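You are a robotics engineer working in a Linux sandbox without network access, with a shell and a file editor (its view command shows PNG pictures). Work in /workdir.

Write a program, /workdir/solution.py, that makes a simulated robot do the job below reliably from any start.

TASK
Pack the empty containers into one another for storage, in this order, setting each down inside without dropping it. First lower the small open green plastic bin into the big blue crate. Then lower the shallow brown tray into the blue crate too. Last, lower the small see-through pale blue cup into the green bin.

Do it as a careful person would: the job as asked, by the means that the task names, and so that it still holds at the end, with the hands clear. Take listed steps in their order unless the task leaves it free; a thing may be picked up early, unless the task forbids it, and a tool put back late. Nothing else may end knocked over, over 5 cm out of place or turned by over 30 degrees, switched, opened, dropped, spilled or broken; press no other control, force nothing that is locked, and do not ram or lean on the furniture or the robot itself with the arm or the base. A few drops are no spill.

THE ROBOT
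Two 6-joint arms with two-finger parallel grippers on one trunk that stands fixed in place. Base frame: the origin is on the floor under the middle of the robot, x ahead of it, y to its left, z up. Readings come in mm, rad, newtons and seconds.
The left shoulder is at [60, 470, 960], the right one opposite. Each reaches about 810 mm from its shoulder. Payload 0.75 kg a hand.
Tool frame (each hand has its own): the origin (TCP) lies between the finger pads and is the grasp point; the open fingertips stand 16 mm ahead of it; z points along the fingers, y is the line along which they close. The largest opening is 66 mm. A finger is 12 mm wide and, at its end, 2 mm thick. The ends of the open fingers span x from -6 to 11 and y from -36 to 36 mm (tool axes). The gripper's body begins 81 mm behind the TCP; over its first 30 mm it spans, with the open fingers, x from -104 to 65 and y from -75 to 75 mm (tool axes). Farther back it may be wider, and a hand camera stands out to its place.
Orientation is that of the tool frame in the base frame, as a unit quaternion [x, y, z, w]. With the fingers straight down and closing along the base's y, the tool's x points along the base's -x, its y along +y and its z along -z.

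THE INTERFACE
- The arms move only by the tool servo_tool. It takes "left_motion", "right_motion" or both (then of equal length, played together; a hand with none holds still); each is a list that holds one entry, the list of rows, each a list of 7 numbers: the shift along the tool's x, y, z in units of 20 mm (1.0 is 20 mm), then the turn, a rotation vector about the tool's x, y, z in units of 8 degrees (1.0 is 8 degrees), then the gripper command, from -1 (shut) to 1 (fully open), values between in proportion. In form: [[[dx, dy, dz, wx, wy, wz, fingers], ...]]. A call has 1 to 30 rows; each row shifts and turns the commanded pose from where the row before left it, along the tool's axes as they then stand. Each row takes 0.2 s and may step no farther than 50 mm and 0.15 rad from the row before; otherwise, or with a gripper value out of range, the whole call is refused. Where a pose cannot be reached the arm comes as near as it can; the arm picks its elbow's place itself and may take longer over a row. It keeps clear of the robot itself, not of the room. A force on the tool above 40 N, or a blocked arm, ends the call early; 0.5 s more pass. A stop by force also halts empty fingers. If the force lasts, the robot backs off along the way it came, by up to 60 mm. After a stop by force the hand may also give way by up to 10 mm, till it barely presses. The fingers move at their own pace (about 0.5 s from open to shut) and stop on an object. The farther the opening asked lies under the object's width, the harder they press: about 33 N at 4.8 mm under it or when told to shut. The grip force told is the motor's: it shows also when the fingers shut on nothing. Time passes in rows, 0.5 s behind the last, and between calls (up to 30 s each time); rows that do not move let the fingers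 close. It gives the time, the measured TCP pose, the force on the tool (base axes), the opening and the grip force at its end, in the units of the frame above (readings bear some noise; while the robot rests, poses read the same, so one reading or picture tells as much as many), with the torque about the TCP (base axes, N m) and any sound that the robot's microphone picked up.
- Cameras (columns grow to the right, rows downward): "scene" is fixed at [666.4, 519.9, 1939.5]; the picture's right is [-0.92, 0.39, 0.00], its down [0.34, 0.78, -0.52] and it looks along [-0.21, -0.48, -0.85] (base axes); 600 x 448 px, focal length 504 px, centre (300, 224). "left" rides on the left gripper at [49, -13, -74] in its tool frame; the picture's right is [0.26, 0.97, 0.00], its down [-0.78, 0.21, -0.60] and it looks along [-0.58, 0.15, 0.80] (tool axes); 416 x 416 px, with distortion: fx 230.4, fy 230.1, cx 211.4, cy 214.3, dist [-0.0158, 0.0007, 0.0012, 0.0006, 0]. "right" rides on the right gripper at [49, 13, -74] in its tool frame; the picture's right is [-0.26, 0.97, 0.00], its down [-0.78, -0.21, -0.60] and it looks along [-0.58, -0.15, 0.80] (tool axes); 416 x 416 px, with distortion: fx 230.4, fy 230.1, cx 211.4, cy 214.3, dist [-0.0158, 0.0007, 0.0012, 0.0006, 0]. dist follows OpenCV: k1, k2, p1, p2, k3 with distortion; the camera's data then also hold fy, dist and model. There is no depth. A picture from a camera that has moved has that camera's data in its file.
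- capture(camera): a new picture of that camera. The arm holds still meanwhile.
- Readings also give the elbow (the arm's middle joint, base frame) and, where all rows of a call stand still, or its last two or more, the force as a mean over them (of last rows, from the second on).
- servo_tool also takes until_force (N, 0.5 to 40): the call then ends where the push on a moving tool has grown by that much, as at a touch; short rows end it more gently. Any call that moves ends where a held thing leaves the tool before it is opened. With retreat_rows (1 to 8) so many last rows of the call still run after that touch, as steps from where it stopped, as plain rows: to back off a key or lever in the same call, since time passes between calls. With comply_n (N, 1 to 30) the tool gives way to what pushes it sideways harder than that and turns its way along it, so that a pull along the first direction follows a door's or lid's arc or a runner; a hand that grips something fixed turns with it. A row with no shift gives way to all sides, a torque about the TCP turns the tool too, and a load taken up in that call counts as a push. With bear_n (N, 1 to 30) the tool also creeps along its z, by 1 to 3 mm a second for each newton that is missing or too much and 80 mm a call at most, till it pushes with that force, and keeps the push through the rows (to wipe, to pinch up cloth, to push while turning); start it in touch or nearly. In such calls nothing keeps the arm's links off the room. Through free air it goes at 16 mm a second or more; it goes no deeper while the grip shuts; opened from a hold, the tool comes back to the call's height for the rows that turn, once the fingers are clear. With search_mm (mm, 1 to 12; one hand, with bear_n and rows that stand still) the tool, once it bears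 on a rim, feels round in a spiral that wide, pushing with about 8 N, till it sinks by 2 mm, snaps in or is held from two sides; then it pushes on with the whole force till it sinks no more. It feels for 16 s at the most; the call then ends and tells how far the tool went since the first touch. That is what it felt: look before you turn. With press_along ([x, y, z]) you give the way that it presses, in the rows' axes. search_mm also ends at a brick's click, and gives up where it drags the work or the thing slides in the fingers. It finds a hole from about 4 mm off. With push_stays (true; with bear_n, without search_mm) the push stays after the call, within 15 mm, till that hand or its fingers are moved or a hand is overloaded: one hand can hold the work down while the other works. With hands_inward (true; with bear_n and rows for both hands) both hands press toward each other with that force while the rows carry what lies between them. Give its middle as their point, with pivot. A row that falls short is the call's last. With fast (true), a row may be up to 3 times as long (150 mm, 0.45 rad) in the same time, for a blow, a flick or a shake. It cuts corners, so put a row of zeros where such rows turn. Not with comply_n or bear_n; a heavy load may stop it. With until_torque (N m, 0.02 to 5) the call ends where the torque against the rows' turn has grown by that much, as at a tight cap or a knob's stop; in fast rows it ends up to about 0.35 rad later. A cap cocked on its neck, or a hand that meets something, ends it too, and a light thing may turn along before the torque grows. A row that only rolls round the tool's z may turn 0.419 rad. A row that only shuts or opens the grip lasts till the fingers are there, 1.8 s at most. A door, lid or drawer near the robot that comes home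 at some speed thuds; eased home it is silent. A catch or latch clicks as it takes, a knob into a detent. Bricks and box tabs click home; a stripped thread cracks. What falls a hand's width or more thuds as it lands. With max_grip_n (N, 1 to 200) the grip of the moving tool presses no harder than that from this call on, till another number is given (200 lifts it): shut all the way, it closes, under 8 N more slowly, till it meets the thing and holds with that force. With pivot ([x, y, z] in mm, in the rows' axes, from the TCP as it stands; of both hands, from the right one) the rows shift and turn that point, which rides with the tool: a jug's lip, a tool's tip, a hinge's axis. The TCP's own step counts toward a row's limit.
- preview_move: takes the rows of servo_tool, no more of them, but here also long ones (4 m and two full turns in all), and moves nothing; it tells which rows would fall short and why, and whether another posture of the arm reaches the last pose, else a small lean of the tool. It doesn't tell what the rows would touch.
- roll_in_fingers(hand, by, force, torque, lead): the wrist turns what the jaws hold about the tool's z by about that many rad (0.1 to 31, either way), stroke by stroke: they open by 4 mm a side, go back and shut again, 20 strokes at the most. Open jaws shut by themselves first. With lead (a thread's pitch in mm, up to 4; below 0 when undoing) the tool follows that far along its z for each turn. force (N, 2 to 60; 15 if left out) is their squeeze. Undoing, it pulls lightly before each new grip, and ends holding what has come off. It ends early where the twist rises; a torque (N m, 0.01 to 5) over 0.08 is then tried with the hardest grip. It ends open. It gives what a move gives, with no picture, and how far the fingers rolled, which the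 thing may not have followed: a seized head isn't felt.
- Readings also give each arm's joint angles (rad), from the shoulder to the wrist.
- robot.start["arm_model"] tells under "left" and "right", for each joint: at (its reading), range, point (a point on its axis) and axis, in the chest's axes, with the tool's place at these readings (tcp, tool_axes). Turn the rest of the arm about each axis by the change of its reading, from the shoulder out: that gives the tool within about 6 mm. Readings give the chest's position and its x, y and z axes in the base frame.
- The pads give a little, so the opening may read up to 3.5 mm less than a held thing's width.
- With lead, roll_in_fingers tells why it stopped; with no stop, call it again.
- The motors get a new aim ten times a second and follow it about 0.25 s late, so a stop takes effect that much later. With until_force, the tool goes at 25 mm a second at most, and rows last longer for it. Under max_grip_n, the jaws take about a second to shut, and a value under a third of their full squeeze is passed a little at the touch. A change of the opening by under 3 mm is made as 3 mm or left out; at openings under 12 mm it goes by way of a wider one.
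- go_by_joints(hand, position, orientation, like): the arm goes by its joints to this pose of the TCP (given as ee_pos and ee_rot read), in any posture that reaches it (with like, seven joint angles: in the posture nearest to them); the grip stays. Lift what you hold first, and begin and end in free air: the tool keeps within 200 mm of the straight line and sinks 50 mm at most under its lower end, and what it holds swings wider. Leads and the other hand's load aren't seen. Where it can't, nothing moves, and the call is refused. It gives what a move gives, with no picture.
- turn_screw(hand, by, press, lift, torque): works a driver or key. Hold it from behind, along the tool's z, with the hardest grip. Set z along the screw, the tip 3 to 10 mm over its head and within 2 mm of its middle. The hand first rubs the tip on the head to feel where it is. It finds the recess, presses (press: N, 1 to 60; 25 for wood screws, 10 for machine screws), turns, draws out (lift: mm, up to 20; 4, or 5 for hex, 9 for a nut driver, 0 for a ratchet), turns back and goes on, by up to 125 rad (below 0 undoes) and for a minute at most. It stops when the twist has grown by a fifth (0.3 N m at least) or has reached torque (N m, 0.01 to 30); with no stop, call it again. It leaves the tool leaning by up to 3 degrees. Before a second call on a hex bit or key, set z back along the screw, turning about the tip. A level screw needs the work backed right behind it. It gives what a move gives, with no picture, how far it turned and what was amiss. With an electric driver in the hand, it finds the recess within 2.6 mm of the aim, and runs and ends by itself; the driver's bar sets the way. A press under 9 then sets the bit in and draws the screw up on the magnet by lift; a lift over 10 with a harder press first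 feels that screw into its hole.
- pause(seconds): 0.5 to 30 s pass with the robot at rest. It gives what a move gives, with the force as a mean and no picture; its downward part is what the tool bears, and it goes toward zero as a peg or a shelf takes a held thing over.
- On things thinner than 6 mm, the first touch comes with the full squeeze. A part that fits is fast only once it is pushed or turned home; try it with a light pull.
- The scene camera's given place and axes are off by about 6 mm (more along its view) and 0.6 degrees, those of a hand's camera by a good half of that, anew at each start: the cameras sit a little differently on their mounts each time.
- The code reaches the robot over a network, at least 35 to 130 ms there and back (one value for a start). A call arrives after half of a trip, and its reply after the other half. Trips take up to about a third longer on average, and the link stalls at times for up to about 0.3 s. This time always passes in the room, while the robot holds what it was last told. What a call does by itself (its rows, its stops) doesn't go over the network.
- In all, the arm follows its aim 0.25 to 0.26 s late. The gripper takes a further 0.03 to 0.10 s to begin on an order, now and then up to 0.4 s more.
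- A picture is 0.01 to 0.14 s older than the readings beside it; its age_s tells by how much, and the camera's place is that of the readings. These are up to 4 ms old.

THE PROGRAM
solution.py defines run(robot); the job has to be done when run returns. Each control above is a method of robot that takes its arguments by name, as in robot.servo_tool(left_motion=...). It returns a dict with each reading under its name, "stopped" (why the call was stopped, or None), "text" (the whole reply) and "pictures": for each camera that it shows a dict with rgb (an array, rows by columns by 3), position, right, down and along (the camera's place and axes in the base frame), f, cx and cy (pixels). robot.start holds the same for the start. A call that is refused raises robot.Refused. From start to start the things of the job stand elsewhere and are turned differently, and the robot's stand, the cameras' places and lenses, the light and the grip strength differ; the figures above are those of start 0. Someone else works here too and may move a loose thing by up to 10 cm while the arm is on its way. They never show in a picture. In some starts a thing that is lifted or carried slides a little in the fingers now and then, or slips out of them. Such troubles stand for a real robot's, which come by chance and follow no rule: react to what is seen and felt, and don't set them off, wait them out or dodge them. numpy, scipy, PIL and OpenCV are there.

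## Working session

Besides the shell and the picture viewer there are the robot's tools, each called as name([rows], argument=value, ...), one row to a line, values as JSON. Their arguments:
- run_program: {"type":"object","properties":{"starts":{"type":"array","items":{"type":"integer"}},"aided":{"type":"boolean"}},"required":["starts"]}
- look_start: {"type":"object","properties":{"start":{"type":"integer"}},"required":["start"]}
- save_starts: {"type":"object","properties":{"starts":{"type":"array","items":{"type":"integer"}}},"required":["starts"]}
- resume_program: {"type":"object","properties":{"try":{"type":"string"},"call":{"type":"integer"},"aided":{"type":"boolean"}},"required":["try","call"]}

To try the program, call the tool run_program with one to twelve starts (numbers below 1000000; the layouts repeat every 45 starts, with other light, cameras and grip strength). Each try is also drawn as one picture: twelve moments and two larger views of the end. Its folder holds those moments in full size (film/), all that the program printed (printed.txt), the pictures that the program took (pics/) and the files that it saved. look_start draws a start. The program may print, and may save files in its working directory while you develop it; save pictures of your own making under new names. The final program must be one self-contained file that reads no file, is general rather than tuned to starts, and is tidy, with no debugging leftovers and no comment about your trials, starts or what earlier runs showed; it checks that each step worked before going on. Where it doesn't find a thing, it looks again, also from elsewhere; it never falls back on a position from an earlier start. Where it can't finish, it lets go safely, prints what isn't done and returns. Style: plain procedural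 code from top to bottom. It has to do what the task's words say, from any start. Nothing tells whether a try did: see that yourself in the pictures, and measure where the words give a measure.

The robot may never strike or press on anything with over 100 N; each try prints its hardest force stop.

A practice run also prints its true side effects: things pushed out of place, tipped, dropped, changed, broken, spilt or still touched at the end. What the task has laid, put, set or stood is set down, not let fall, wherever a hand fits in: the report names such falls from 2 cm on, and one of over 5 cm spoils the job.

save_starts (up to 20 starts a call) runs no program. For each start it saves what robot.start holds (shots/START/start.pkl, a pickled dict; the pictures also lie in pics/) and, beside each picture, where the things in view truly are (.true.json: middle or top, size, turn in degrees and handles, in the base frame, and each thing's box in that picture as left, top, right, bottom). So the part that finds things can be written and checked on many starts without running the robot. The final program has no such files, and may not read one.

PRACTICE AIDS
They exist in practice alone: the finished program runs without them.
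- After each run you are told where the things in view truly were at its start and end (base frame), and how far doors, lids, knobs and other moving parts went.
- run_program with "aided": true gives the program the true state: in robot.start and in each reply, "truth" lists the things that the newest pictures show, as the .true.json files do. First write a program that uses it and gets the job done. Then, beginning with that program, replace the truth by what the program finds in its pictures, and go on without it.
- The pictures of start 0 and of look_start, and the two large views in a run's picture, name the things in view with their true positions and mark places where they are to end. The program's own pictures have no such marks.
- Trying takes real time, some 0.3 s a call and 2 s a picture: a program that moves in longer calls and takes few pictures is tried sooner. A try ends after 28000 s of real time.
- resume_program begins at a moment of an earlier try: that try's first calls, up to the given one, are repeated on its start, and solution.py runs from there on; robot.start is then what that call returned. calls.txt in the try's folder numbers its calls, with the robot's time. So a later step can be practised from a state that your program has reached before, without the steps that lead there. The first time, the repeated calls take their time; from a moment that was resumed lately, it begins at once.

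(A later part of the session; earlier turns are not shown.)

```bash
cd /workdir; cat shots/2/pics/000_scene.true.json; echo; python3 -c "
import json,glob,pickle
for i in range(35):
    t=json.load(open(f'shots/{i}/pics/000_scene.true.json'))
    s=pickle.load(open(f'shots/{i}/start.pkl','rb'))
    print(i, s['pictures']['scene']['position'], s['pictures']['scene']['f'], s['left_ee_pos'], s['chest position'])
    for th in t['things']: print('   ',*[v for k,v in th.items() if k!='box'])
"
```

```text
{"time_s": 0.0, "things": [{"name": "capsule box", "centre": [447.0, -314.0, 935.0], "size": [160.0, 130.0, 50.0], "yaw": -158.0, "tilt": 0, "foot_top_z": [910.0, 960.0], "box": [282, 118, 348, 158]}, {"name": "can box", "centre": [568.0, 82.0, 994.0], "size": [380.0, 340.0, 160.0], "yaw": 5.0, "tilt": 0, "foot_top_z": [914.0, 1074.0], "box": [162, 156, 357, 320]}, {"name": "finds tray", "centre": [540.0, 380.0, 921.0], "size": [170.0, 100.0, 14.0], "yaw": 6.0, "tilt": 0, "foot_top_z": [914.0, 928.0], "box": [224, 344, 313, 401]}, {"name": "dosing cup", "centre": [606.0, -196.0, 939.0], "size": [66.0, 66.0, 58.0], "yaw": -124.0, "tilt": 0, "foot_top_z": [910.0, 968.0], "box": [246, 153, 269, 160]}, {"name": "freshener button", "centre": [668.0, -572.0, 1079.0], "handles": [[668.0, -572.0, 1086.0]], "moves": "slides", "axis": [0.0, 0.0, -1.0], "now": -0.0, "shut_open": [0.0, 4.0], "box": [236, 46, 253, 59]}, {"name": "air freshener", "centre": [668.0, -572.0, 989.0], "size": [66.0, 66.0, 158.0], "yaw": -125.0, "tilt": 0, "foot_top_z": [910.0, 1068.0], "box": [236, 56, 259, 104]}, {"name": "scouring sponge", "centre": [678.0, 399.0, 987.0], "corners": [[713.0, 421.0, 983.0], [664.0, 439.0, 993.0], [642.0, 377.0, 992.0], [691.0, 360.0, 982.0]], "top_z": 1008.0, "box": [173, 345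, 214, 391]}, {"name": "sponge", "centre": [675.0, 390.0, 928.0], "corners": [[716.0, 342.0, 929.0], [701.0, 448.0, 929.0], [634.0, 438.0, 927.0], [649.0, 332.0, 927.0]], "top_z": 941.0, "box": [182, 345, 219, 406]}, {"name": "dish cloth", "centre": [691.0, 399.0, 953.0], "corners": [[734.0, 352.0, 947.0], [729.0, 450.0, 940.0], [619.0, 426.0, 941.0], [659.0, 338.0, 951.0]], "top_z": 981.0, "own_corners": [[690.0, 447.0, 946.0], [684.0, 441.0, 947.0], [619.0, 426.0, 941.0], [635.0, 431.0, 950.0]], "lies_open": 0.38, "box": [164, 345, 226, 403]}]}
0 [ 666.4  519.9 1939.5] 503.9 [300.5, 470.3, 1158.3] [0.0, -0.0, 959.9]
    capsule box [515.0, -324.0, 935.0] [160.0, 130.0, 50.0] 168.0 0 [910.0, 960.0]
    can box [524.0, -51.0, 994.0] [380.0, 340.0, 160.0] -178.0 0 [914.0, 1074.0]
    finds tray [552.0, 322.0, 921.0] [170.0, 100.0, 14.0] -5.0 0 [914.0, 928.0]
    dosing cup [660.0, -387.0, 939.0] [66.0, 66.0, 58.0] -168.0 0 [910.0, 968.0]
1 [ 669.2  532.8 1898.5] 481.9 [300.3, 469.9, 1158.3] [0.0, -0.2, 960.0]
    capsule box [420.0, -354.0, 935.0] [160.0, 130.0, 50.0] 175.0 0 [910.0, 960.0]
    can box [483.0, 51.0, 994.0] [380.0, 340.0, 160.0] 180.0 0 [914.0, 1074.0]
    finds tray [455.0, 337.0, 921.0] [170.0, 100.0, 14.0] 114.0 0 [914.0, 928.0]
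    dosing cup [606.0, -320.0, 939.0] [66.0, 66.0, 58.0] -145.0 0 [910.0, 968.0]
    freshener button [618.0, -622.0, 1079.0] [[618.0, -622.0, 1086.0]] slides [0.0, 0.0, -1.0] -0.0 [0.0, 4.0]
    scouring sponge [628.0, 349.0, 987.0] [[663.0, 371.0, 983.0], [614.0, 389.0, 993.0], [592.0, 327.0, 992.0], [641.0, 310.0, 982.0]] 1008.0
    air freshener [618.0, -622.0, 989.0] [66.0, 66.0, 158.0] -125.0 0 [910.0, 1068.0]
    dish cloth [641.0, 349.0, 953.0] [[684.0, 302.0, 947.0], [679.0, 400.0, 940.0], [569.0, 376.0, 941.0], [609.0, 288.0, 951.0]] 981.0 [[640.0, 397.0, 946.0], [634.0, 391.0, 947.0], [569.0, 376.0, 941.0], [585.0, 381.0, 950.0]] 0.38
    sponge [625.0, 340.0, 928.0] [[666.0, 292.0, 929.0], [651.0, 398.0, 929.0], [584.0, 388.0, 927.0], [599.0, 282.0, 927.0]] 941.0
    tap spout [731.0, 536.0, 1105.0] [[693.0, 564.0, 1130.0]] turns [0.0, 0.0, 1.0] [805.0, 480.0, 1014.0] -37.0 [-37.0, 20.0]
2 [ 465.2  699.9 1803.4] 434.4 [300.4, 470.0, 1157.9] [-0.1, 0.1, 960.2]
    capsule box [447.0, -314.0, 935.0] [160.0, 130.0, 50.0] -158.0 0 [910.0, 960.0]
    can box [568.0, 82.0, 994.0] [380.0, 340.0, 160.0] 5.0 0 [914.0, 1074.0]
    finds tray [540.0, 380.0, 921.0] [170.0, 100.0, 14.0] 6.0 0 [914.0, 928.0]
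    dosing cup [606.0, -196.0, 939.0] [66.0, 66.0, 58.0] -124.0 0 [910.0, 968.0]
    freshener button [668.0, -572.0, 1079.0] [[668.0, -572.0, 1086.0]] slides [0.0, 0.0, -1.0] -0.0 [0.0, 4.0]
    air freshener [668.0, -572.0, 989.0] [66.0, 66.0, 158.0] -125.0 0 [910.0, 1068.0]
    scouring sponge [678.0, 399.0, 987.0] [[713.0, 421.0, 983.0], [664.0, 439.0, 993.0], [642.0, 377.0, 992.0], [691.0, 360.0, 982.0]] 1008.0
    sponge [675.0, 390.0, 928.0] [[716.0, 342.0, 929.0], [701.0, 448.0, 929.0], [634.0, 438.0, 927.0], [649.0, 332.0, 927.0]] 941.0
    dish cloth [691.0, 399.0, 953.0] [[734.0, 352.0, 947.0], [729.0, 450.0, 940.0], [619.0, 426.0, 941.0], [659.0, 338.0, 951.0]] 981.0 [[690.0, 447.0, 946.0], [684.0, 441.0, 947.0], [619.0, 426.0, 941.0], [635.0, 431.0, 950.0]] 0.38
3 [-314.8 -347.6 1744.6] 514.2 [300.1, 469.6, 1157.8] [-0.0, 0.0, 960.0]
    capsule box [381.0, -437.0, 935.0] [160.0, 130.0, 50.0] -133.0 0 [910.0, 960.0]
    can box [495.0, -56.0, 994.0] [380.0, 340.0, 160.0] -5.0 0 [914.0, 1074.0]
    finds tray [481.0, 274.0, 921.0] [170.0, 100.0, 14.0] 94.0 0 [914.0, 928.0]
    dosing cup [573.0, -345.0, 939.0] [66.0, 66.0, 58.0] 13.0 0 [910.0, 968.0]
    freshener button [618.0, -722.0, 1079.0] [[618.0, -722.0, 1086.0]] slides [0.0, 0.0, -1.0] -0.0 [0.0, 4.0]
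    scouring sponge [628.0, 249.0, 987.0] [[663.0, 271.0, 983.0], [614.0, 289.0, 993.0], [592.0, 227.0, 992.0], [641.0, 210.0, 982.0]] 1008.0
    tap spout [731.0, 436.0, 1105.0] [[693.0, 464.0, 1130.0]] turns [0.0, 0.0, 1.0] [805.0, 380.0, 1014.0] -37.0 [-37.0, 20.0]
    air freshener [618.0, -722.0, 989.0] [66.0, 66.0, 158.0] -125.0 0 [910.0, 1068.0]
4 [ 428.   616.6 1940.2] 408.3 [300.7, 470.3, 1157.6] [-0.2, -0.0, 960.0]
    capsule box [402.0, -314.0, 935.0] [160.0, 130.0, 50.0] -92.0 0 [910.0, 960.0]
    can box [562.0, 87.0, 994.0] [380.0, 340.0, 160.0] 1.0 0 [914.0, 1074.0]
    finds tray [515.0, 415.0, 921.0] [170.0, 100.0, 14.0] 89.0 0 [914.0, 928.0]
    dosing cup [663.0, -176.0, 939.0] [66.0, 66.0, 58.0] -157.0 0 [910.0, 968.0]
    freshener button [668.0, -572.0, 1079.0] [[668.0, -572.0, 1086.0]] slides [0.0, 0.0, -1.0] -0.0 [0.0, 4.0]
    air freshener [668.0, -572.0, 989.0] [66.0, 66.0, 158.0] -125.0 0 [910.0, 1068.0]
    scouring sponge [678.0, 399.0, 987.0] [[713.0, 421.0, 983.0], [664.0, 439.0, 993.0], [642.0, 377.0, 992.0], [691.0, 360.0, 982.0]] 1008.0
    sponge [675.0, 390.0, 928.0] [[716.0, 342.0, 929.0], [701.0, 448.0, 929.0], [634.0, 438.0, 927.0], [649.0, 332.0, 927.0]] 941.0
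    dish cloth [691.0, 399.0, 953.0] [[734.0, 352.0, 947.0], [729.0, 450.0, 940.0], [619.0, 426.0, 941.0], [659.0, 338.0, 951.0]] 981.0 [[690.0, 447.0, 946.0], [684.0, 441.0, 947.0], [619.0, 426.0, 941.0], [635.0, 431.0, 950.0]] 0.38
5 [ 734.1  447.1 1909.9] 519.4 [300.6, 469.6, 1157.7] [0.0, -0.1, 959.8]
    capsule box [379.0, -336.0, 935.0] [160.0, 130.0, 50.0] -56.0 0 [910.0, 960.0]
    can box [488.0, 47.0, 994.0] [380.0, 340.0, 160.0] 92.0 0 [914.0, 1074.0]
    finds tray [476.0, 317.0, 921.0] [170.0, 100.0, 14.0] -156.0 0 [914.0, 928.0]
    dosing cup [592.0, -275.0, 939.0] [66.0, 66.0, 58.0] -22.0 0 [910.0, 968.0]
    freshener button [618.0, -622.0, 1079.0] [[618.0, -622.0, 1086.0]] slides [0.0, 0.0, -1.0] -0.0 [0.0, 4.0]
    scouring sponge [628.0, 349.0, 987.0] [[663.0, 371.0, 983.0], [614.0, 389.0, 993.0], [592.0, 327.0, 992.0], [641.0, 310.0, 982.0]] 1008.0
    air freshener [618.0, -622.0, 989.0] [66.0, 66.0, 158.0] -125.0 0 [910.0, 1068.0]
    dish cloth [641.0, 349.0, 953.0] [[684.0, 302.0, 947.0], [679.0, 400.0, 940.0], [569.0, 376.0, 941.0], [609.0, 288.0, 951.0]] 981.0 [[640.0, 397.0, 946.0], [634.0, 391.0, 947.0], [569.0, 376.0, 941.0], [585.0, 381.0, 950.0]] 0.38
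    sponge [625.0, 340.0, 928.0] [[666.0, 292.0, 929.0], [651.0, 398.0, 929.0], [584.0, 388.0, 927.0], [599.0, 282.0, 927.0]] 941.0
    tap spout [731.0, 536.0, 1105.0] [[693.0, 564.0, 1130.0]] turns [0.0, 0.0, 1.0] [805.0, 480.0, 1014.0] -37.0 [-37.0, 20.0]
6 [ 628.   599.2 1926.1] 473.7 [300.5, 470.4, 1158.5] [-0.1, -0.0, 960.1]
    capsule box [377.0, -281.0, 935.0] [160.0, 130.0, 50.0] 126.0 0 [910.0, 960.0]
    can box [503.0, 88.0, 994.0] [380.0, 340.0, 160.0] -89.0 0 [914.0, 1074.0]
    finds tray [419.0, 407.0, 921.0] [170.0, 100.0, 14.0] 35.0 0 [914.0, 928.0]
    dosing cup [562.0, -196.0, 939.0] [66.0, 66.0, 58.0] 130.0 0 [910.0, 968.0]
    freshener button [568.0, -572.0, 1079.0] [[568.0, -572.0, 1086.0]] slides [0.0, 0.0, -1.0] -0.0 [0.0, 4.0]
    air freshener [568.0, -572.0, 989.0] [66.0, 66.0, 158.0] -125.0 0 [910.0, 1068.0]
    scouring sponge [578.0, 399.0, 987.0] [[613.0, 421.0, 983.0], [564.0, 439.0, 993.0], [542.0, 377.0, 992.0], [591.0, 360.0, 982.0]] 1008.0
    dish cloth [591.0, 399.0, 953.0] [[634.0, 352.0, 947.0], [629.0, 450.0, 940.0], [519.0, 426.0, 941.0], [559.0, 338.0, 951.0]] 981.0 [[590.0, 447.0, 946.0], [584.0, 441.0, 947.0], [519.0, 426.0, 941.0], [535.0, 431.0, 950.0]] 0.38
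    sponge [575.0, 390.0, 928.0] [[616.0, 342.0, 929.0], [601.0, 448.0, 929.0], [534.0, 438.0, 927.0], [549.0, 332.0, 927.0]] 941.0
    tap spout [681.0, 586.0, 1105.0] [[643.0, 614.0, 1130.0]] turns [0.0, 0.0, 1.0] [755.0, 530.0, 1014.0] -37.0 [-37.0, 20.0]
    lid [632.0, 303.0, 997.0] [22.0, 22.0, 20.0] -100.0 0 [987.0, 1007.0]
    liner pack [705.0, -505.0, 1099.0] [[795.0, -447.0, 1104.0], [718.0, -399.0, 1104.0], [615.0, -563.0, 1104.0], [693.0, -611.0, 1104.0]] 1117.0
    caddy lid [715.0, -500.0, 1080.0] [198.0, 150.0, 7.0] -122.0 0 [1076.0, 1083.0]
    pine oil bottle [632.0, 303.0, 959.0] [37.0, 37.0, 90.0] -100.0 0 [914.0, 1004.0]
7 [ -67.7 -610.4 1738.9] 507.2 [300.1, 469.7, 1158.0] [-0.0, 0.0, 959.9]
    capsule box [372.0, -280.0, 935.0] [160.0, 130.0, 50.0] -87.0 0 [910.0, 960.0]
    can box [498.0, 27.0, 994.0] [380.0, 340.0, 160.0] -179.0 0 [914.0, 1074.0]
    finds tray [411.0, 371.0, 921.0] [170.0, 100.0, 14.0] -83.0 0 [914.0, 928.0]
    dosing cup [597.0, -213.0, 939.0] [66.0, 66.0, 58.0] -175.0 0 [910.0, 968.0]
    freshener button [618.0, -622.0, 1079.0] [[618.0, -622.0, 1086.0]] slides [0.0, 0.0, -1.0] -0.0 [0.0, 4.0]
    scouring sponge [628.0, 349.0, 987.0] [[663.0, 371.0, 983.0], [614.0, 389.0, 993.0], [592.0, 327.0, 992.0], [641.0, 310.0, 982.0]] 1008.0
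    air freshener [618.0, -622.0, 989.0] [66.0, 66.0, 158.0] -125.0 0 [910.0, 1068.0]
    dish cloth [641.0, 349.0, 953.0] [[684.0, 302.0, 947.0], [679.0, 400.0, 940.0], [569.0, 376.0, 941.0], [609.0, 288.0, 951.0]] 981.0 [[640.0, 397.0, 946.0], [634.0, 391.0, 947.0], [569.0, 376.0, 941.0], [585.0, 381.0, 950.0]] 0.38
    sponge [625.0, 340.0, 928.0] [[666.0, 292.0, 929.0], [651.0, 398.0, 929.0], [584.0, 388.0, 927.0], [599.0, 282.0, 927.0]] 941.0
    tap spout [731.0, 536.0, 1105.0] [[693.0, 564.0, 1130.0]] turns [0.0, 0.0, 1.0] [805.0, 480.0, 1014.0] -37.0 [-37.0, 20.0]
8 [ 720.2   84.5 2051.7] 489.9 [300.4, 470.4, 1157.8] [-0.0, -0.0, 960.1]
    capsule box [370.0, -384.0, 935.0] [160.0, 130.0, 50.0] 172.0 0 [910.0, 960.0]
    can box [495.0, -65.0, 994.0] [380.0, 340.0, 160.0] -90.0 0 [914.0, 1074.0]
    finds tray [459.0, 271.0, 921.0] [170.0, 100.0, 14.0] 64.0 0 [914.0, 928.0]
    dosing cup [563.0, -369.0, 939.0] [66.0, 66.0, 58.0] -54.0 0 [910.0, 968.0]
    freshener button [618.0, -722.0, 1079.0] [[618.0, -722.0, 1086.0]] slides [0.0, 0.0, -1.0] -0.0 [0.0, 4.0]
    scouring sponge [628.0, 249.0, 987.0] [[663.0, 271.0, 983.0], [614.0, 289.0, 993.0], [592.0, 227.0, 992.0], [641.0, 210.0, 982.0]] 1008.0
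    tap spout [731.0, 436.0, 1105.0] [[693.0, 464.0, 1130.0]] turns [0.0, 0.0, 1.0] [805.0, 380.0, 1014.0] -37.0 [-37.0, 20.0]
    air freshener [618.0, -722.0, 989.0] [66.0, 66.0, 158.0] -125.0 0 [910.0, 1068.0]
9 [ 285.3  558.  1937.6] 435.6 [300.4, 470.1, 1158.1] [-0.2, -0.0, 960.0]
    capsule box [399.0, -390.0, 935.0] [160.0, 130.0, 50.0] 123.0 0 [910.0, 960.0]
    can box [520.0, 37.0, 994.0] [380.0, 340.0, 160.0] -90.0 0 [914.0, 1074.0]
    finds tray [471.0, 363.0, 921.0] [170.0, 100.0, 14.0] -84.0 0 [914.0, 928.0]
    dosing cup [614.0, -369.0, 939.0] [66.0, 66.0, 58.0] -137.0 0 [910.0, 968.0]
    freshener button [618.0, -622.0, 1079.0] [[618.0, -622.0, 1086.0]] slides [0.0, 0.0, -1.0] -0.0 [0.0, 4.0]
    scouring sponge [628.0, 349.0, 987.0] [[663.0, 371.0, 983.0], [614.0, 389.0, 993.0], [592.0, 327.0, 992.0], [641.0, 310.0, 982.0]] 1008.0
    air freshener [618.0, -622.0, 989.0] [66.0, 66.0, 158.0] -125.0 0 [910.0, 1068.0]
    dish cloth [641.0, 349.0, 953.0] [[684.0, 302.0, 947.0], [679.0, 400.0, 940.0], [569.0, 376.0, 941.0], [609.0, 288.0, 951.0]] 981.0 [[640.0, 397.0, 946.0], [634.0, 391.0, 947.0], [569.0, 376.0, 941.0], [585.0, 381.0, 950.0]] 0.38
    sponge [625.0, 340.0, 928.0] [[666.0, 292.0, 929.0], [651.0, 398.0, 929.0], [584.0, 388.0, 927.0], [599.0, 282.0, 927.0]] 941.0
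    tap spout [731.0, 536.0, 1105.0] [[693.0, 564.0, 1130.0]] turns [0.0, 0.0, 1.0] [805.0, 480.0, 1014.0] -37.0 [-37.0, 20.0]
10 [ 502.9 1249.  2343.7] 615.4 [300.1, 469.0, 1158.3] [-0.0, -0.1, 960.0]
    capsule box [388.0, -415.0, 935.0] [160.0, 130.0, 50.0] -21.0 0 [910.0, 960.0]
    can box [443.0, 9.0, 994.0] [380.0, 340.0, 160.0] 83.0 0 [914.0, 1074.0]
    finds tray [393.0, 327.0, 921.0] [170.0, 100.0, 14.0] 28.0 0 [914.0, 928.0]
    dosing cup [558.0, -370.0, 939.0] [66.0, 66.0, 58.0] -43.0 0 [910.0, 968.0]
    freshener button [568.0, -672.0, 1079.0] [[568.0, -672.0, 1086.0]] slides [0.0, 0.0, -1.0] -0.0 [0.0, 4.0]
    scouring sponge [578.0, 299.0, 987.0] [[613.0, 321.0, 983.0], [564.0, 339.0, 993.0], [542.0, 277.0, 992.0], [591.0, 260.0, 982.0]] 1008.0
    air freshener [568.0, -672.0, 989.0] [66.0, 66.0, 158.0] -125.0 0 [910.0, 1068.0]
    tap spout [681.0, 486.0, 1105.0] [[643.0, 514.0, 1130.0]] turns [0.0, 0.0, 1.0] [755.0, 430.0, 1014.0] -37.0 [-37.0, 20.0]
    dish cloth [591.0, 299.0, 953.0] [[634.0, 252.0, 947.0], [629.0, 350.0, 940.0], [519.0, 326.0, 941.0], [559.0, 238.0, 951.0]] 981.0 [[590.0, 347.0, 946.0], [584.0, 341.0, 947.0], [519.0, 326.0, 941.0], [535.0, 331.0, 950.0]] 0.38
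    sponge [575.0, 290.0, 928.0] [[616.0, 242.0, 929.0], [601.0, 348.0, 929.0], [534.0, 338.0, 927.0], [549.0, 232.0, 927.0]] 941.0
    liner pack [705.0, -605.0, 1099.0] [[795.0, -547.0, 1104.0], [718.0, -499.0, 1104.0], [615.0, -663.0, 1104.0], [693.0, -711.0, 1104.0]] 1117.0
    caddy lid [715.0, -600.0, 1080.0] [198.0, 150.0, 7.0] -122.0 0 [1076.0, 1083.0]
11 [ 719.1  476.8 1956.3] 533.1 [300.6, 469.8, 1158.0] [-0.1, -0.1, 959.9]
    capsule box [333.0, -231.0, 935.0] [160.0, 130.0, 50.0] -54.0 0 [910.0, 960.0]
    can box [470.0, 87.0, 994.0] [380.0, 340.0, 160.0] -90.0 0 [914.0, 1074.0]
    finds tray [392.0, 414.0, 921.0] [170.0, 100.0, 14.0] -27.0 0 [914.0, 928.0]
    dosing cup [549.0, -206.0, 939.0] [66.0, 66.0, 58.0] 69.0 0 [910.0, 968.0]
    freshener button [568.0, -572.0, 1079.0] [[568.0, -572.0, 1086.0]] slides [0.0, 0.0, -1.0] -0.0 [0.0, 4.0]
    scouring sponge [578.0, 399.0, 987.0] [[613.0, 421.0, 983.0], [564.0, 439.0, 993.0], [542.0, 377.0, 992.0], [591.0, 360.0, 982.0]] 1008.0
    air freshener [568.0, -572.0, 989.0] [66.0, 66.0, 158.0] -125.0 0 [910.0, 1068.0]
    dish cloth [591.0, 399.0, 953.0] [[634.0, 352.0, 947.0], [629.0, 450.0, 940.0], [519.0, 426.0, 941.0], [559.0, 338.0, 951.0]] 981.0 [[590.0, 447.0, 946.0], [584.0, 441.0, 947.0], [519.0, 426.0, 941.0], [535.0, 431.0, 950.0]] 0.38
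< truncated lines 126-251 >
..., 376.0, 941.0], [585.0, 381.0, 950.0]] 0.38
    sponge [625.0, 340.0, 928.0] [[666.0, 292.0, 929.0], [651.0, 398.0, 929.0], [584.0, 388.0, 927.0], [599.0, 282.0, 927.0]] 941.0
    tap spout [731.0, 536.0, 1105.0] [[693.0, 564.0, 1130.0]] turns [0.0, 0.0, 1.0] [805.0, 480.0, 1014.0] -37.0 [-37.0, 20.0]
23 [ 462.8  989.9 2054.8] 615.4 [300.6, 469.8, 1158.2] [-0.1, 0.1, 960.0]
    capsule box [411.0, -661.0, 935.0] [160.0, 130.0, 50.0] 83.0 0 [910.0, 960.0]
    can box [550.0, -257.0, 994.0] [380.0, 340.0, 160.0] -179.0 0 [914.0, 1074.0]
    finds tray [498.0, 60.0, 921.0] [170.0, 100.0, 14.0] -81.0 0 [914.0, 928.0]
    dosing cup [586.0, -582.0, 939.0] [66.0, 66.0, 58.0] -38.0 0 [910.0, 968.0]
24 [ 671.5  801.7 2199. ] 610.0 [300.6, 469.6, 1158.2] [0.0, 0.0, 960.0]
    capsule box [432.0, -346.0, 935.0] [160.0, 130.0, 50.0] 102.0 0 [910.0, 960.0]
    can box [423.0, 90.0, 994.0] [380.0, 340.0, 160.0] -89.0 0 [914.0, 1074.0]
    finds tray [420.0, 397.0, 921.0] [170.0, 100.0, 14.0] 124.0 0 [914.0, 928.0]
    dosing cup [470.0, -199.0, 939.0] [66.0, 66.0, 58.0] 104.0 0 [910.0, 968.0]
    freshener button [568.0, -572.0, 1079.0] [[568.0, -572.0, 1086.0]] slides [0.0, 0.0, -1.0] -0.0 [0.0, 4.0]
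    air freshener [568.0, -572.0, 989.0] [66.0, 66.0, 158.0] -125.0 0 [910.0, 1068.0]
    scouring sponge [578.0, 399.0, 987.0] [[613.0, 421.0, 983.0], [564.0, 439.0, 993.0], [542.0, 377.0, 992.0], [591.0, 360.0, 982.0]] 1008.0
    dish cloth [591.0, 399.0, 953.0] [[634.0, 352.0, 947.0], [629.0, 450.0, 940.0], [519.0, 426.0, 941.0], [559.0, 338.0, 951.0]] 981.0 [[590.0, 447.0, 946.0], [584.0, 441.0, 947.0], [519.0, 426.0, 941.0], [535.0, 431.0, 950.0]] 0.38
    sponge [575.0, 390.0, 928.0] [[616.0, 342.0, 929.0], [601.0, 448.0, 929.0], [534.0, 438.0, 927.0], [549.0, 332.0, 927.0]] 941.0
    tap spout [681.0, 586.0, 1105.0] [[643.0, 614.0, 1130.0]] turns [0.0, 0.0, 1.0] [755.0, 530.0, 1014.0] -37.0 [-37.0, 20.0]
    lid [632.0, 303.0, 997.0] [22.0, 22.0, 20.0] -100.0 0 [987.0, 1007.0]
    liner pack [705.0, -505.0, 1099.0] [[795.0, -447.0, 1104.0], [718.0, -399.0, 1104.0], [615.0, -563.0, 1104.0], [693.0, -611.0, 1104.0]] 1117.0
    caddy lid [715.0, -500.0, 1080.0] [198.0, 150.0, 7.0] -122.0 0 [1076.0, 1083.0]
    pine oil bottle [632.0, 303.0, 959.0] [37.0, 37.0, 90.0] -100.0 0 [914.0, 1004.0]
25 [ 584.4  589.9 1899.3] 447.5 [300.4, 469.7, 1158.1] [0.0, -0.1, 959.9]
    capsule box [385.0, -300.0, 935.0] [160.0, 130.0, 50.0] -20.0 0 [910.0, 960.0]
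    can box [520.0, 37.0, 994.0] [380.0, 340.0, 160.0] -90.0 0 [914.0, 1074.0]
    finds tray [486.0, 359.0, 921.0] [170.0, 100.0, 14.0] -51.0 0 [914.0, 928.0]
    dosing cup [610.0, -321.0, 939.0] [66.0, 66.0, 58.0] 157.0 0 [910.0, 968.0]
    freshener button [618.0, -622.0, 1079.0] [[618.0, -622.0, 1086.0]] slides [0.0, 0.0, -1.0] -0.0 [0.0, 4.0]
    scouring sponge [628.0, 349.0, 987.0] [[663.0, 371.0, 983.0], [614.0, 389.0, 993.0], [592.0, 327.0, 992.0], [641.0, 310.0, 982.0]] 1008.0
    air freshener [618.0, -622.0, 989.0] [66.0, 66.0, 158.0] -125.0 0 [910.0, 1068.0]
    dish cloth [641.0, 349.0, 953.0] [[684.0, 302.0, 947.0], [679.0, 400.0, 940.0], [569.0, 376.0, 941.0], [609.0, 288.0, 951.0]] 981.0 [[640.0, 397.0, 946.0], [634.0, 391.0, 947.0], [569.0, 376.0, 941.0], [585.0, 381.0, 950.0]] 0.38
    sponge [625.0, 340.0, 928.0] [[666.0, 292.0, 929.0], [651.0, 398.0, 929.0], [584.0, 388.0, 927.0], [599.0, 282.0, 927.0]] 941.0
    tap spout [731.0, 536.0, 1105.0] [[693.0, 564.0, 1130.0]] turns [0.0, 0.0, 1.0] [805.0, 480.0, 1014.0] -37.0 [-37.0, 20.0]
26 [ -75.9 -558.2 1808.3] 530.3 [300.5, 470.5, 1158.1] [-0.1, -0.0, 960.0]
    capsule box [386.0, -290.0, 935.0] [160.0, 130.0, 50.0] 0.0 0 [910.0, 960.0]
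    can box [470.0, 87.0, 994.0] [380.0, 340.0, 160.0] -90.0 0 [914.0, 1074.0]
    finds tray [395.0, 385.0, 921.0] [170.0, 100.0, 14.0] 161.0 0 [914.0, 928.0]
    dosing cup [559.0, -205.0, 939.0] [66.0, 66.0, 58.0] -68.0 0 [910.0, 968.0]
    freshener button [568.0, -572.0, 1079.0] [[568.0, -572.0, 1086.0]] slides [0.0, 0.0, -1.0] -0.0 [0.0, 4.0]
    scouring sponge [578.0, 399.0, 987.0] [[613.0, 421.0, 983.0], [564.0, 439.0, 993.0], [542.0, 377.0, 992.0], [591.0, 360.0, 982.0]] 1008.0
    air freshener [568.0, -572.0, 989.0] [66.0, 66.0, 158.0] -125.0 0 [910.0, 1068.0]
    dish cloth [591.0, 399.0, 953.0] [[634.0, 352.0, 947.0], [629.0, 450.0, 940.0], [519.0, 426.0, 941.0], [559.0, 338.0, 951.0]] 981.0 [[590.0, 447.0, 946.0], [584.0, 441.0, 947.0], [519.0, 426.0, 941.0], [535.0, 431.0, 950.0]] 0.38
    sponge [575.0, 390.0, 928.0] [[616.0, 342.0, 929.0], [601.0, 448.0, 929.0], [534.0, 438.0, 927.0], [549.0, 332.0, 927.0]] 941.0
    tap spout [681.0, 586.0, 1105.0] [[643.0, 614.0, 1130.0]] turns [0.0, 0.0, 1.0] [755.0, 530.0, 1014.0] -37.0 [-37.0, 20.0]
    liner pack [705.0, -505.0, 1099.0] [[795.0, -447.0, 1104.0], [718.0, -399.0, 1104.0], [615.0, -563.0, 1104.0], [693.0, -611.0, 1104.0]] 1117.0
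    caddy lid [715.0, -500.0, 1080.0] [198.0, 150.0, 7.0] -122.0 0 [1076.0, 1083.0]
27 [ 586.6  625.1 1869. ] 442.5 [300.1, 470.4, 1158.2] [-0.2, -0.1, 960.0]
    capsule box [401.0, -365.0, 935.0] [160.0, 130.0, 50.0] 36.0 0 [910.0, 960.0]
    can box [536.0, 48.0, 994.0] [380.0, 340.0, 160.0] -94.0 0 [914.0, 1074.0]
    finds tray [446.0, 388.0, 921.0] [170.0, 100.0, 14.0] 3.0 0 [914.0, 928.0]
    dosing cup [578.0, -296.0, 939.0] [66.0, 66.0, 58.0] -87.0 0 [910.0, 968.0]
    freshener button [618.0, -622.0, 1079.0] [[618.0, -622.0, 1086.0]] slides [0.0, 0.0, -1.0] -0.0 [0.0, 4.0]
    scouring sponge [628.0, 349.0, 987.0] [[663.0, 371.0, 983.0], [614.0, 389.0, 993.0], [592.0, 327.0, 992.0], [641.0, 310.0, 982.0]] 1008.0
    air freshener [618.0, -622.0, 989.0] [66.0, 66.0, 158.0] -125.0 0 [910.0, 1068.0]
    dish cloth [641.0, 349.0, 953.0] [[684.0, 302.0, 947.0], [679.0, 400.0, 940.0], [569.0, 376.0, 941.0], [609.0, 288.0, 951.0]] 981.0 [[640.0, 397.0, 946.0], [634.0, 391.0, 947.0], [569.0, 376.0, 941.0], [585.0, 381.0, 950.0]] 0.38
    sponge [625.0, 340.0, 928.0] [[666.0, 292.0, 929.0], [651.0, 398.0, 929.0], [584.0, 388.0, 927.0], [599.0, 282.0, 927.0]] 941.0
    tap spout [731.0, 536.0, 1105.0] [[693.0, 564.0, 1130.0]] turns [0.0, 0.0, 1.0] [805.0, 480.0, 1014.0] -37.0 [-37.0, 20.0]
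28 [ 186.4  948.4 1989.9] 615.4 [300.3, 469.6, 1158.5] [-0.1, -0.1, 960.1]
    capsule box [385.0, -284.0, 935.0] [160.0, 130.0, 50.0] -53.0 0 [910.0, 960.0]
    can box [512.0, 87.0, 994.0] [380.0, 340.0, 160.0] 178.0 0 [914.0, 1074.0]
    finds tray [480.0, 363.0, 921.0] [170.0, 100.0, 14.0] -1.0 0 [914.0, 928.0]
    dosing cup [615.0, -265.0, 939.0] [66.0, 66.0, 58.0] 149.0 0 [910.0, 968.0]
    room light switch [245.0, -640.0, 1174.0] [[245.0, -637.0, 1173.0]] turns [-1.0, 0.0, 0.0] [245.0, -641.0, 1174.0] 10.0 [-10.0, 10.0]
    freshener button [618.0, -572.0, 1079.0] [[618.0, -572.0, 1086.0]] slides [0.0, 0.0, -1.0] -0.0 [0.0, 4.0]
    air freshener [618.0, -572.0, 989.0] [66.0, 66.0, 158.0] -125.0 0 [910.0, 1068.0]
    scouring sponge [628.0, 399.0, 987.0] [[663.0, 421.0, 983.0], [614.0, 439.0, 993.0], [592.0, 377.0, 992.0], [641.0, 360.0, 982.0]] 1008.0
    sponge [625.0, 390.0, 928.0] [[666.0, 342.0, 929.0], [651.0, 448.0, 929.0], [584.0, 438.0, 927.0], [599.0, 332.0, 927.0]] 941.0
    dish cloth [641.0, 399.0, 953.0] [[684.0, 352.0, 947.0], [679.0, 450.0, 940.0], [569.0, 426.0, 941.0], [609.0, 338.0, 951.0]] 981.0 [[640.0, 447.0, 946.0], [634.0, 441.0, 947.0], [569.0, 426.0, 941.0], [585.0, 431.0, 950.0]] 0.38
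    lid [682.0, 303.0, 997.0] [22.0, 22.0, 20.0] -100.0 0 [987.0, 1007.0]
    tap spout [731.0, 586.0, 1105.0] [[693.0, 614.0, 1130.0]] turns [0.0, 0.0, 1.0] [805.0, 530.0, 1014.0] -37.0 [-37.0, 20.0]
29 [-213.9 -485.8 1646. ] 510.2 [300.5, 470.4, 1157.7] [-0.1, 0.1, 960.2]
    capsule box [418.0, -308.0, 935.0] [160.0, 130.0, 50.0] -159.0 0 [910.0, 960.0]
    can box [520.0, 37.0, 994.0] [380.0, 340.0, 160.0] -90.0 0 [914.0, 1074.0]
    finds tray [442.0, 372.0, 921.0] [170.0, 100.0, 14.0] 173.0 0 [914.0, 928.0]
    dosing cup [582.0, -206.0, 939.0] [66.0, 66.0, 58.0] 0.0 0 [910.0, 968.0]
    freshener button [618.0, -622.0, 1079.0] [[618.0, -622.0, 1086.0]] slides [0.0, 0.0, -1.0] -0.0 [0.0, 4.0]
    scouring sponge [628.0, 349.0, 987.0] [[663.0, 371.0, 983.0], [614.0, 389.0, 993.0], [592.0, 327.0, 992.0], [641.0, 310.0, 982.0]] 1008.0
    air freshener [618.0, -622.0, 989.0] [66.0, 66.0, 158.0] -125.0 0 [910.0, 1068.0]
    dish cloth [641.0, 349.0, 953.0] [[684.0, 302.0, 947.0], [679.0, 400.0, 940.0], [569.0, 376.0, 941.0], [609.0, 288.0, 951.0]] 981.0 [[640.0, 397.0, 946.0], [634.0, 391.0, 947.0], [569.0, 376.0, 941.0], [585.0, 381.0, 950.0]] 0.38
    sponge [625.0, 340.0, 928.0] [[666.0, 292.0, 929.0], [651.0, 398.0, 929.0], [584.0, 388.0, 927.0], [599.0, 282.0, 927.0]] 941.0
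    tap spout [731.0, 536.0, 1105.0] [[693.0, 564.0, 1130.0]] turns [0.0, 0.0, 1.0] [805.0, 480.0, 1014.0] -37.0 [-37.0, 20.0]
30 [-102.5 -619.9 1728.1] 522.8 [300.4, 470.4, 1158.0] [0.1, 0.1, 959.9]
    capsule box [361.0, -212.0, 935.0] [160.0, 130.0, 50.0] 3.0 0 [910.0, 960.0]
    can box [476.0, 84.0, 994.0] [380.0, 340.0, 160.0] 4.0 0 [914.0, 1074.0]
    finds tray [425.0, 410.0, 921.0] [170.0, 100.0, 14.0] -91.0 0 [914.0, 928.0]
    dosing cup [535.0, -223.0, 939.0] [66.0, 66.0, 58.0] -150.0 0 [910.0, 968.0]
    freshener button [568.0, -572.0, 1079.0] [[568.0, -572.0, 1086.0]] slides [0.0, 0.0, -1.0] -0.0 [0.0, 4.0]
    scouring sponge [578.0, 399.0, 987.0] [[613.0, 421.0, 983.0], [564.0, 439.0, 993.0], [542.0, 377.0, 992.0], [591.0, 360.0, 982.0]] 1008.0
    air freshener [568.0, -572.0, 989.0] [66.0, 66.0, 158.0] -125.0 0 [910.0, 1068.0]
    dish cloth [591.0, 399.0, 953.0] [[634.0, 352.0, 947.0], [629.0, 450.0, 940.0], [519.0, 426.0, 941.0], [559.0, 338.0, 951.0]] 981.0 [[590.0, 447.0, 946.0], [584.0, 441.0, 947.0], [519.0, 426.0, 941.0], [535.0, 431.0, 950.0]] 0.38
    sponge [575.0, 390.0, 928.0] [[616.0, 342.0, 929.0], [601.0, 448.0, 929.0], [534.0, 438.0, 927.0], [549.0, 332.0, 927.0]] 941.0
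    tap spout [681.0, 586.0, 1105.0] [[643.0, 614.0, 1130.0]] turns [0.0, 0.0, 1.0] [755.0, 530.0, 1014.0] -37.0 [-37.0, 20.0]
    lid [632.0, 303.0, 997.0] [22.0, 22.0, 20.0] -100.0 0 [987.0, 1007.0]
    liner pack [705.0, -505.0, 1099.0] [[795.0, -447.0, 1104.0], [718.0, -399.0, 1104.0], [615.0, -563.0, 1104.0], [693.0, -611.0, 1104.0]] 1117.0
    caddy lid [715.0, -500.0, 1080.0] [198.0, 150.0, 7.0] -122.0 0 [1076.0, 1083.0]
    pine oil bottle [632.0, 303.0, 959.0] [37.0, 37.0, 90.0] -100.0 0 [914.0, 1004.0]
31 [  23.7   -6.5 2062.3] 470.9 [300.6, 470.4, 1158.3] [-0.0, -0.3, 960.1]
    capsule box [366.0, -464.0, 935.0] [160.0, 130.0, 50.0] 0.0 0 [910.0, 960.0]
    can box [508.0, -68.0, 994.0] [380.0, 340.0, 160.0] 2.0 0 [914.0, 1074.0]
    finds tray [460.0, 252.0, 921.0] [170.0, 100.0, 14.0] -81.0 0 [914.0, 928.0]
    dosing cup [620.0, -313.0, 939.0] [66.0, 66.0, 58.0] 17.0 0 [910.0, 968.0]
    freshener button [618.0, -722.0, 1079.0] [[618.0, -722.0, 1086.0]] slides [0.0, 0.0, -1.0] -0.0 [0.0, 4.0]
    scouring sponge [628.0, 249.0, 987.0] [[663.0, 271.0, 983.0], [614.0, 289.0, 993.0], [592.0, 227.0, 992.0], [641.0, 210.0, 982.0]] 1008.0
    tap spout [731.0, 436.0, 1105.0] [[693.0, 464.0, 1130.0]] turns [0.0, 0.0, 1.0] [805.0, 380.0, 1014.0] -37.0 [-37.0, 20.0]
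    air freshener [618.0, -722.0, 989.0] [66.0, 66.0, 158.0] -125.0 0 [910.0, 1068.0]
32 [ 496.2  624.2 1919.7] 472.1 [300.6, 470.4, 1157.8] [-0.1, -0.0, 960.0]
    capsule box [366.0, -410.0, 935.0] [160.0, 130.0, 50.0] -71.0 0 [910.0, 960.0]
    can box [499.0, -48.0, 994.0] [380.0, 340.0, 160.0] -173.0 0 [914.0, 1074.0]
    finds tray [483.0, 276.0, 921.0] [170.0, 100.0, 14.0] 172.0 0 [914.0, 928.0]
    dosing cup [577.0, -463.0, 939.0] [66.0, 66.0, 58.0] -83.0 0 [910.0, 968.0]
    freshener button [618.0, -722.0, 1079.0] [[618.0, -722.0, 1086.0]] slides [0.0, 0.0, -1.0] -0.0 [0.0, 4.0]
    scouring sponge [628.0, 249.0, 987.0] [[663.0, 271.0, 983.0], [614.0, 289.0, 993.0], [592.0, 227.0, 992.0], [641.0, 210.0, 982.0]] 1008.0
    tap spout [731.0, 436.0, 1105.0] [[693.0, 464.0, 1130.0]] turns [0.0, 0.0, 1.0] [805.0, 380.0, 1014.0] -37.0 [-37.0, 20.0]
    air freshener [618.0, -722.0, 989.0] [66.0, 66.0, 158.0] -125.0 0 [910.0, 1068.0]
33 [ 491.6  690.1 1865.2] 508.2 [300.4, 470.6, 1157.9] [0.2, -0.1, 960.1]
    capsule box [412.0, -404.0, 935.0] [160.0, 130.0, 50.0] -29.0 0 [910.0, 960.0]
    can box [547.0, -57.0, 994.0] [380.0, 340.0, 160.0] 91.0 0 [914.0, 1074.0]
    finds tray [452.0, 290.0, 921.0] [170.0, 100.0, 14.0] 16.0 0 [914.0, 928.0]
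    dosing cup [603.0, -462.0, 939.0] [66.0, 66.0, 58.0] -93.0 0 [910.0, 968.0]
    freshener button [618.0, -722.0, 1079.0] [[618.0, -722.0, 1086.0]] slides [0.0, 0.0, -1.0] -0.0 [0.0, 4.0]
    scouring sponge [628.0, 249.0, 987.0] [[663.0, 271.0, 983.0], [614.0, 289.0, 993.0], [592.0, 227.0, 992.0], [641.0, 210.0, 982.0]] 1008.0
    tap spout [731.0, 436.0, 1105.0] [[693.0, 464.0, 1130.0]] turns [0.0, 0.0, 1.0] [805.0, 380.0, 1014.0] -37.0 [-37.0, 20.0]
    air freshener [618.0, -722.0, 989.0] [66.0, 66.0, 158.0] -125.0 0 [910.0, 1068.0]
34 [ 588.5  724.2 1754.7] 463.8 [300.2, 469.8, 1157.5] [-0.1, -0.1, 959.9]
    capsule box [394.0, -380.0, 935.0] [160.0, 130.0, 50.0] 5.0 0 [910.0, 960.0]
    can box [462.0, 53.0, 994.0] [380.0, 340.0, 160.0] -100.0 0 [914.0, 1074.0]
    finds tray [396.0, 357.0, 921.0] [170.0, 100.0, 14.0] -95.0 0 [914.0, 928.0]
    dosing cup [564.0, -342.0, 939.0] [66.0, 66.0, 58.0] 101.0 0 [910.0, 968.0]
    room light switch [195.0, -690.0, 1174.0] [[195.0, -687.0, 1173.0]] turns [-1.0, 0.0, 0.0] [195.0, -691.0, 1174.0] 10.0 [-10.0, 10.0]
    freshener button [568.0, -622.0, 1079.0] [[568.0, -622.0, 1086.0]] slides [0.0, 0.0, -1.0] -0.0 [0.0, 4.0]
    scouring sponge [578.0, 349.0, 987.0] [[613.0, 371.0, 983.0], [564.0, 389.0, 993.0], [542.0, 327.0, 992.0], [591.0, 310.0, 982.0]] 1008.0
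    air freshener [568.0, -622.0, 989.0] [66.0, 66.0, 158.0] -125.0 0 [910.0, 1068.0]
    dish cloth [591.0, 349.0, 953.0] [[634.0, 302.0, 947.0], [629.0, 400.0, 940.0], [519.0, 376.0, 941.0], [559.0, 288.0, 951.0]] 981.0 [[590.0, 397.0, 946.0], [584.0, 391.0, 947.0], [519.0, 376.0, 941.0], [535.0, 381.0, 950.0]] 0.38
    sponge [575.0, 340.0, 928.0] [[616.0, 292.0, 929.0], [601.0, 398.0, 929.0], [534.0, 388.0, 927.0], [549.0, 282.0, 927.0]] 941.0
    tap spout [681.0, 536.0, 1105.0] [[643.0, 564.0, 1130.0]] turns [0.0, 0.0, 1.0] [755.0, 480.0, 1014.0] -37.0 [-37.0, 20.0]
    liner pack [705.0, -555.0, 1099.0] [[795.0, -497.0, 1104.0], [718.0, -449.0, 1104.0], [615.0, -613.0, 1104.0], [693.0, -661.0, 1104.0]] 1117.0
    lid [632.0, 253.0, 997.0] [22.0, 22.0, 20.0] -100.0 0 [987.0, 1007.0]
    caddy lid [715.0, -550.0, 1080.0] [198.0, 150.0, 7.0] -122.0 0 [1076.0, 1083.0]
    pine oil bottle [632.0, 253.0, 959.0] [37.0, 37.0, 90.0] -100.0 0 [914.0, 1004.0]
```

```bash
cd /workdir; mkdir -p dev; cat > dev/common.py <<'E'
import json,pickle,numpy as np,cv2,glob,os
NAMES={'capsule box':'bin','can box':'crate','finds tray':'tray','dosing cup':'cup'}
def load(i):
    s=pickle.load(open(f'/workdir/shots/{i}/start.pkl','rb'))
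    T={}
    for c in ('scene','left','right'):
        for th in json.load(open(f'/workdir/shots/{i}/pics/000_{c}.true.json'))['things']:
            T.setdefault(NAMES.get(th['name'],th['name']),th)
    return s,T
E
cd dev; python3 -c "
from common import *
for i in range(35):
    s,T=load(i)
    p=s['pictures']['scene']
    print(i,p['position'].round().astype(int),int(p['f']),*[ (n[:2]+str([int(T[n]['centre'][0]),int(T[n]['centre'][1]),int(T[n]['yaw'])]).replace(' ','') if n in T else n+'-') for n in ('crate','bin','tray','cup')], T.get('air freshener',{}).get('centre',[0,0])[:2])
print({(n,tuple(load(i)[1][n]['size']),tuple(load(i)[1][n]['foot_top_z'])) for i in range(35) for n in ('crate','bin','tray','cup') if n in load(i)[1]})
ims=[cv2.cvtColor(load(i)[0]['pictures']['scene']['rgb'],cv2.COLOR_RGB2BGR) for i in range(35)]
for i,im in enumerate(ims): cv2.putText(im,str(i),(5,25),0,0.9,(0,0,255),2)
ims.append(ims[0]*0)
for k in range(3):
    cv2.imwrite(f'm{k}.png',np.vstack([np.hstack(ims[k*12+r*3:k*12+r*3+3]) for r in range(4)]))
"
```

```text
0 [ 666  520 1940] 503 cr[524,-51,-178] bi[515,-324,168] tr[552,322,-5] cu[660,-387,-168] [0, 0]
1 [ 669  533 1898] 481 cr[483,51,180] bi[420,-354,175] tr[455,337,114] cu[606,-320,-145] [618.0, -622.0]
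2 [ 465  700 1803] 434 cr[568,82,5] bi[447,-314,-158] tr[540,380,6] cu[606,-196,-124] [668.0, -572.0]
3 [-315 -348 1745] 514 cr[495,-56,-5] bi[381,-437,-133] tr[481,274,94] cu[573,-345,13] [618.0, -722.0]
4 [ 428  617 1940] 408 cr[562,87,1] bi[402,-314,-92] tr[515,415,89] cu[663,-176,-157] [668.0, -572.0]
5 [ 734  447 1910] 519 cr[488,47,92] bi[379,-336,-56] tr[476,317,-156] cu[592,-275,-22] [618.0, -622.0]
6 [ 628  599 1926] 473 cr[503,88,-89] bi[377,-281,126] tr[419,407,35] cu[562,-196,130] [568.0, -572.0]
7 [ -68 -610 1739] 507 cr[498,27,-179] bi[372,-280,-87] tr[411,371,-83] cu[597,-213,-175] [618.0, -622.0]
8 [ 720   84 2052] 489 cr[495,-65,-90] bi[370,-384,172] tr[459,271,64] cu[563,-369,-54] [618.0, -722.0]
9 [ 285  558 1938] 435 cr[520,37,-90] bi[399,-390,123] tr[471,363,-84] cu[614,-369,-137] [618.0, -622.0]
10 [ 503 1249 2344] 615 cr[443,9,83] bi[388,-415,-21] tr[393,327,28] cu[558,-370,-43] [568.0, -672.0]
11 [ 719  477 1956] 533 cr[470,87,-90] bi[333,-231,-54] tr[392,414,-27] cu[549,-206,69] [568.0, -572.0]
12 [ 460  772 1740] 447 cr[502,30,-3] bi[452,-322,74] tr[412,363,80] cu[593,-294,-13] [618.0, -622.0]
13 [ 305  672 1849] 409 cr[492,46,87] bi[401,-357,139] tr[501,352,-70] cu[573,-397,51] [618.0, -622.0]
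14 [ 685  663 1875] 454 cr[538,84,4] bi[421,-323,64] tr[497,439,168] cu[639,-209,95] [668.0, -572.0]
15 [ 732  557 1869] 518 cr[449,-3,79] bi[413,-312,-9] tr[448,353,-130] cu[591,-344,51] [618.0, -622.0]
16 [-253 -330 1791] 509 cr[523,-76,93] bi[464,-365,8] tr[457,312,87] cu[647,-443,166] [0, 0]
17 [ 392  754 1753] 428 cr[520,37,-90] bi[394,-375,157] tr[467,338,-132] cu[583,-372,-80] [618.0, -622.0]
18 [ 816  686 2205] 615 cr[566,83,-177] bi[423,-273,140] tr[530,355,150] cu[656,-295,-32] [668.0, -572.0]
19 [ 536  594 1914] 511 cr[470,-13,-90] bi[401,-343,84] tr[381,309,-91] cu[565,-388,52] [568.0, -672.0]
20 [ 502  611 1889] 424 cr[490,62,6] bi[393,-326,-86] tr[464,358,-146] cu[612,-352,177] [618.0, -622.0]
21 [  89  722 1677] 452 cr[520,37,-90] bi[379,-294,-74] tr[451,338,-13] cu[522,-388,-116] [618.0, -622.0]
22 [ 359  609 1869] 427 cr[520,37,-90] bi[401,-294,30] tr[503,344,-89] cu[578,-302,-25] [618.0, -622.0]
23 [ 463  990 2055] 615 cr[550,-257,-179] bi[411,-661,83] tr[498,60,-81] cu[586,-582,-38] [0, 0]
24 [ 672  802 2199] 610 cr[423,90,-89] bi[432,-346,102] tr[420,397,124] cu[470,-199,104] [568.0, -572.0]
25 [ 584  590 1899] 447 cr[520,37,-90] bi[385,-300,-20] tr[486,359,-51] cu[610,-321,157] [618.0, -622.0]
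26 [ -76 -558 1808] 530 cr[470,87,-90] bi[386,-290,0] tr[395,385,161] cu[559,-205,-68] [568.0, -572.0]
27 [ 587  625 1869] 442 cr[536,48,-94] bi[401,-365,36] tr[446,388,3] cu[578,-296,-87] [618.0, -622.0]
28 [ 186  948 1990] 615 cr[512,87,178] bi[385,-284,-53] tr[480,363,-1] cu[615,-265,149] [618.0, -572.0]
29 [-214 -486 1646] 510 cr[520,37,-90] bi[418,-308,-159] tr[442,372,173] cu[582,-206,0] [618.0, -622.0]
30 [-102 -620 1728] 522 cr[476,84,4] bi[361,-212,3] tr[425,410,-91] cu[535,-223,-150] [568.0, -572.0]
31 [  24   -6 2062] 470 cr[508,-68,2] bi[366,-464,0] tr[460,252,-81] cu[620,-313,17] [618.0, -722.0]
32 [ 496  624 1920] 472 cr[499,-48,-173] bi[366,-410,-71] tr[483,276,172] cu[577,-463,-83] [618.0, -722.0]
33 [ 492  690 1865] 508 cr[547,-57,91] bi[412,-404,-29] tr[452,290,16] cu[603,-462,-93] [618.0, -722.0]
34 [ 588  724 1755] 463 cr[462,53,-100] bi[394,-380,5] tr[396,357,-95] cu[564,-342,101] [568.0, -622.0]
{('crate', (380.0, 340.0, 160.0), (914.0, 1074.0)), ('bin', (160.0, 130.0, 50.0), (910.0, 960.0)), ('cup', (66.0, 66.0, 58.0), (910.0, 968.0)), ('tray', (170.0, 100.0, 14.0), (914.0, 928.0))}
```

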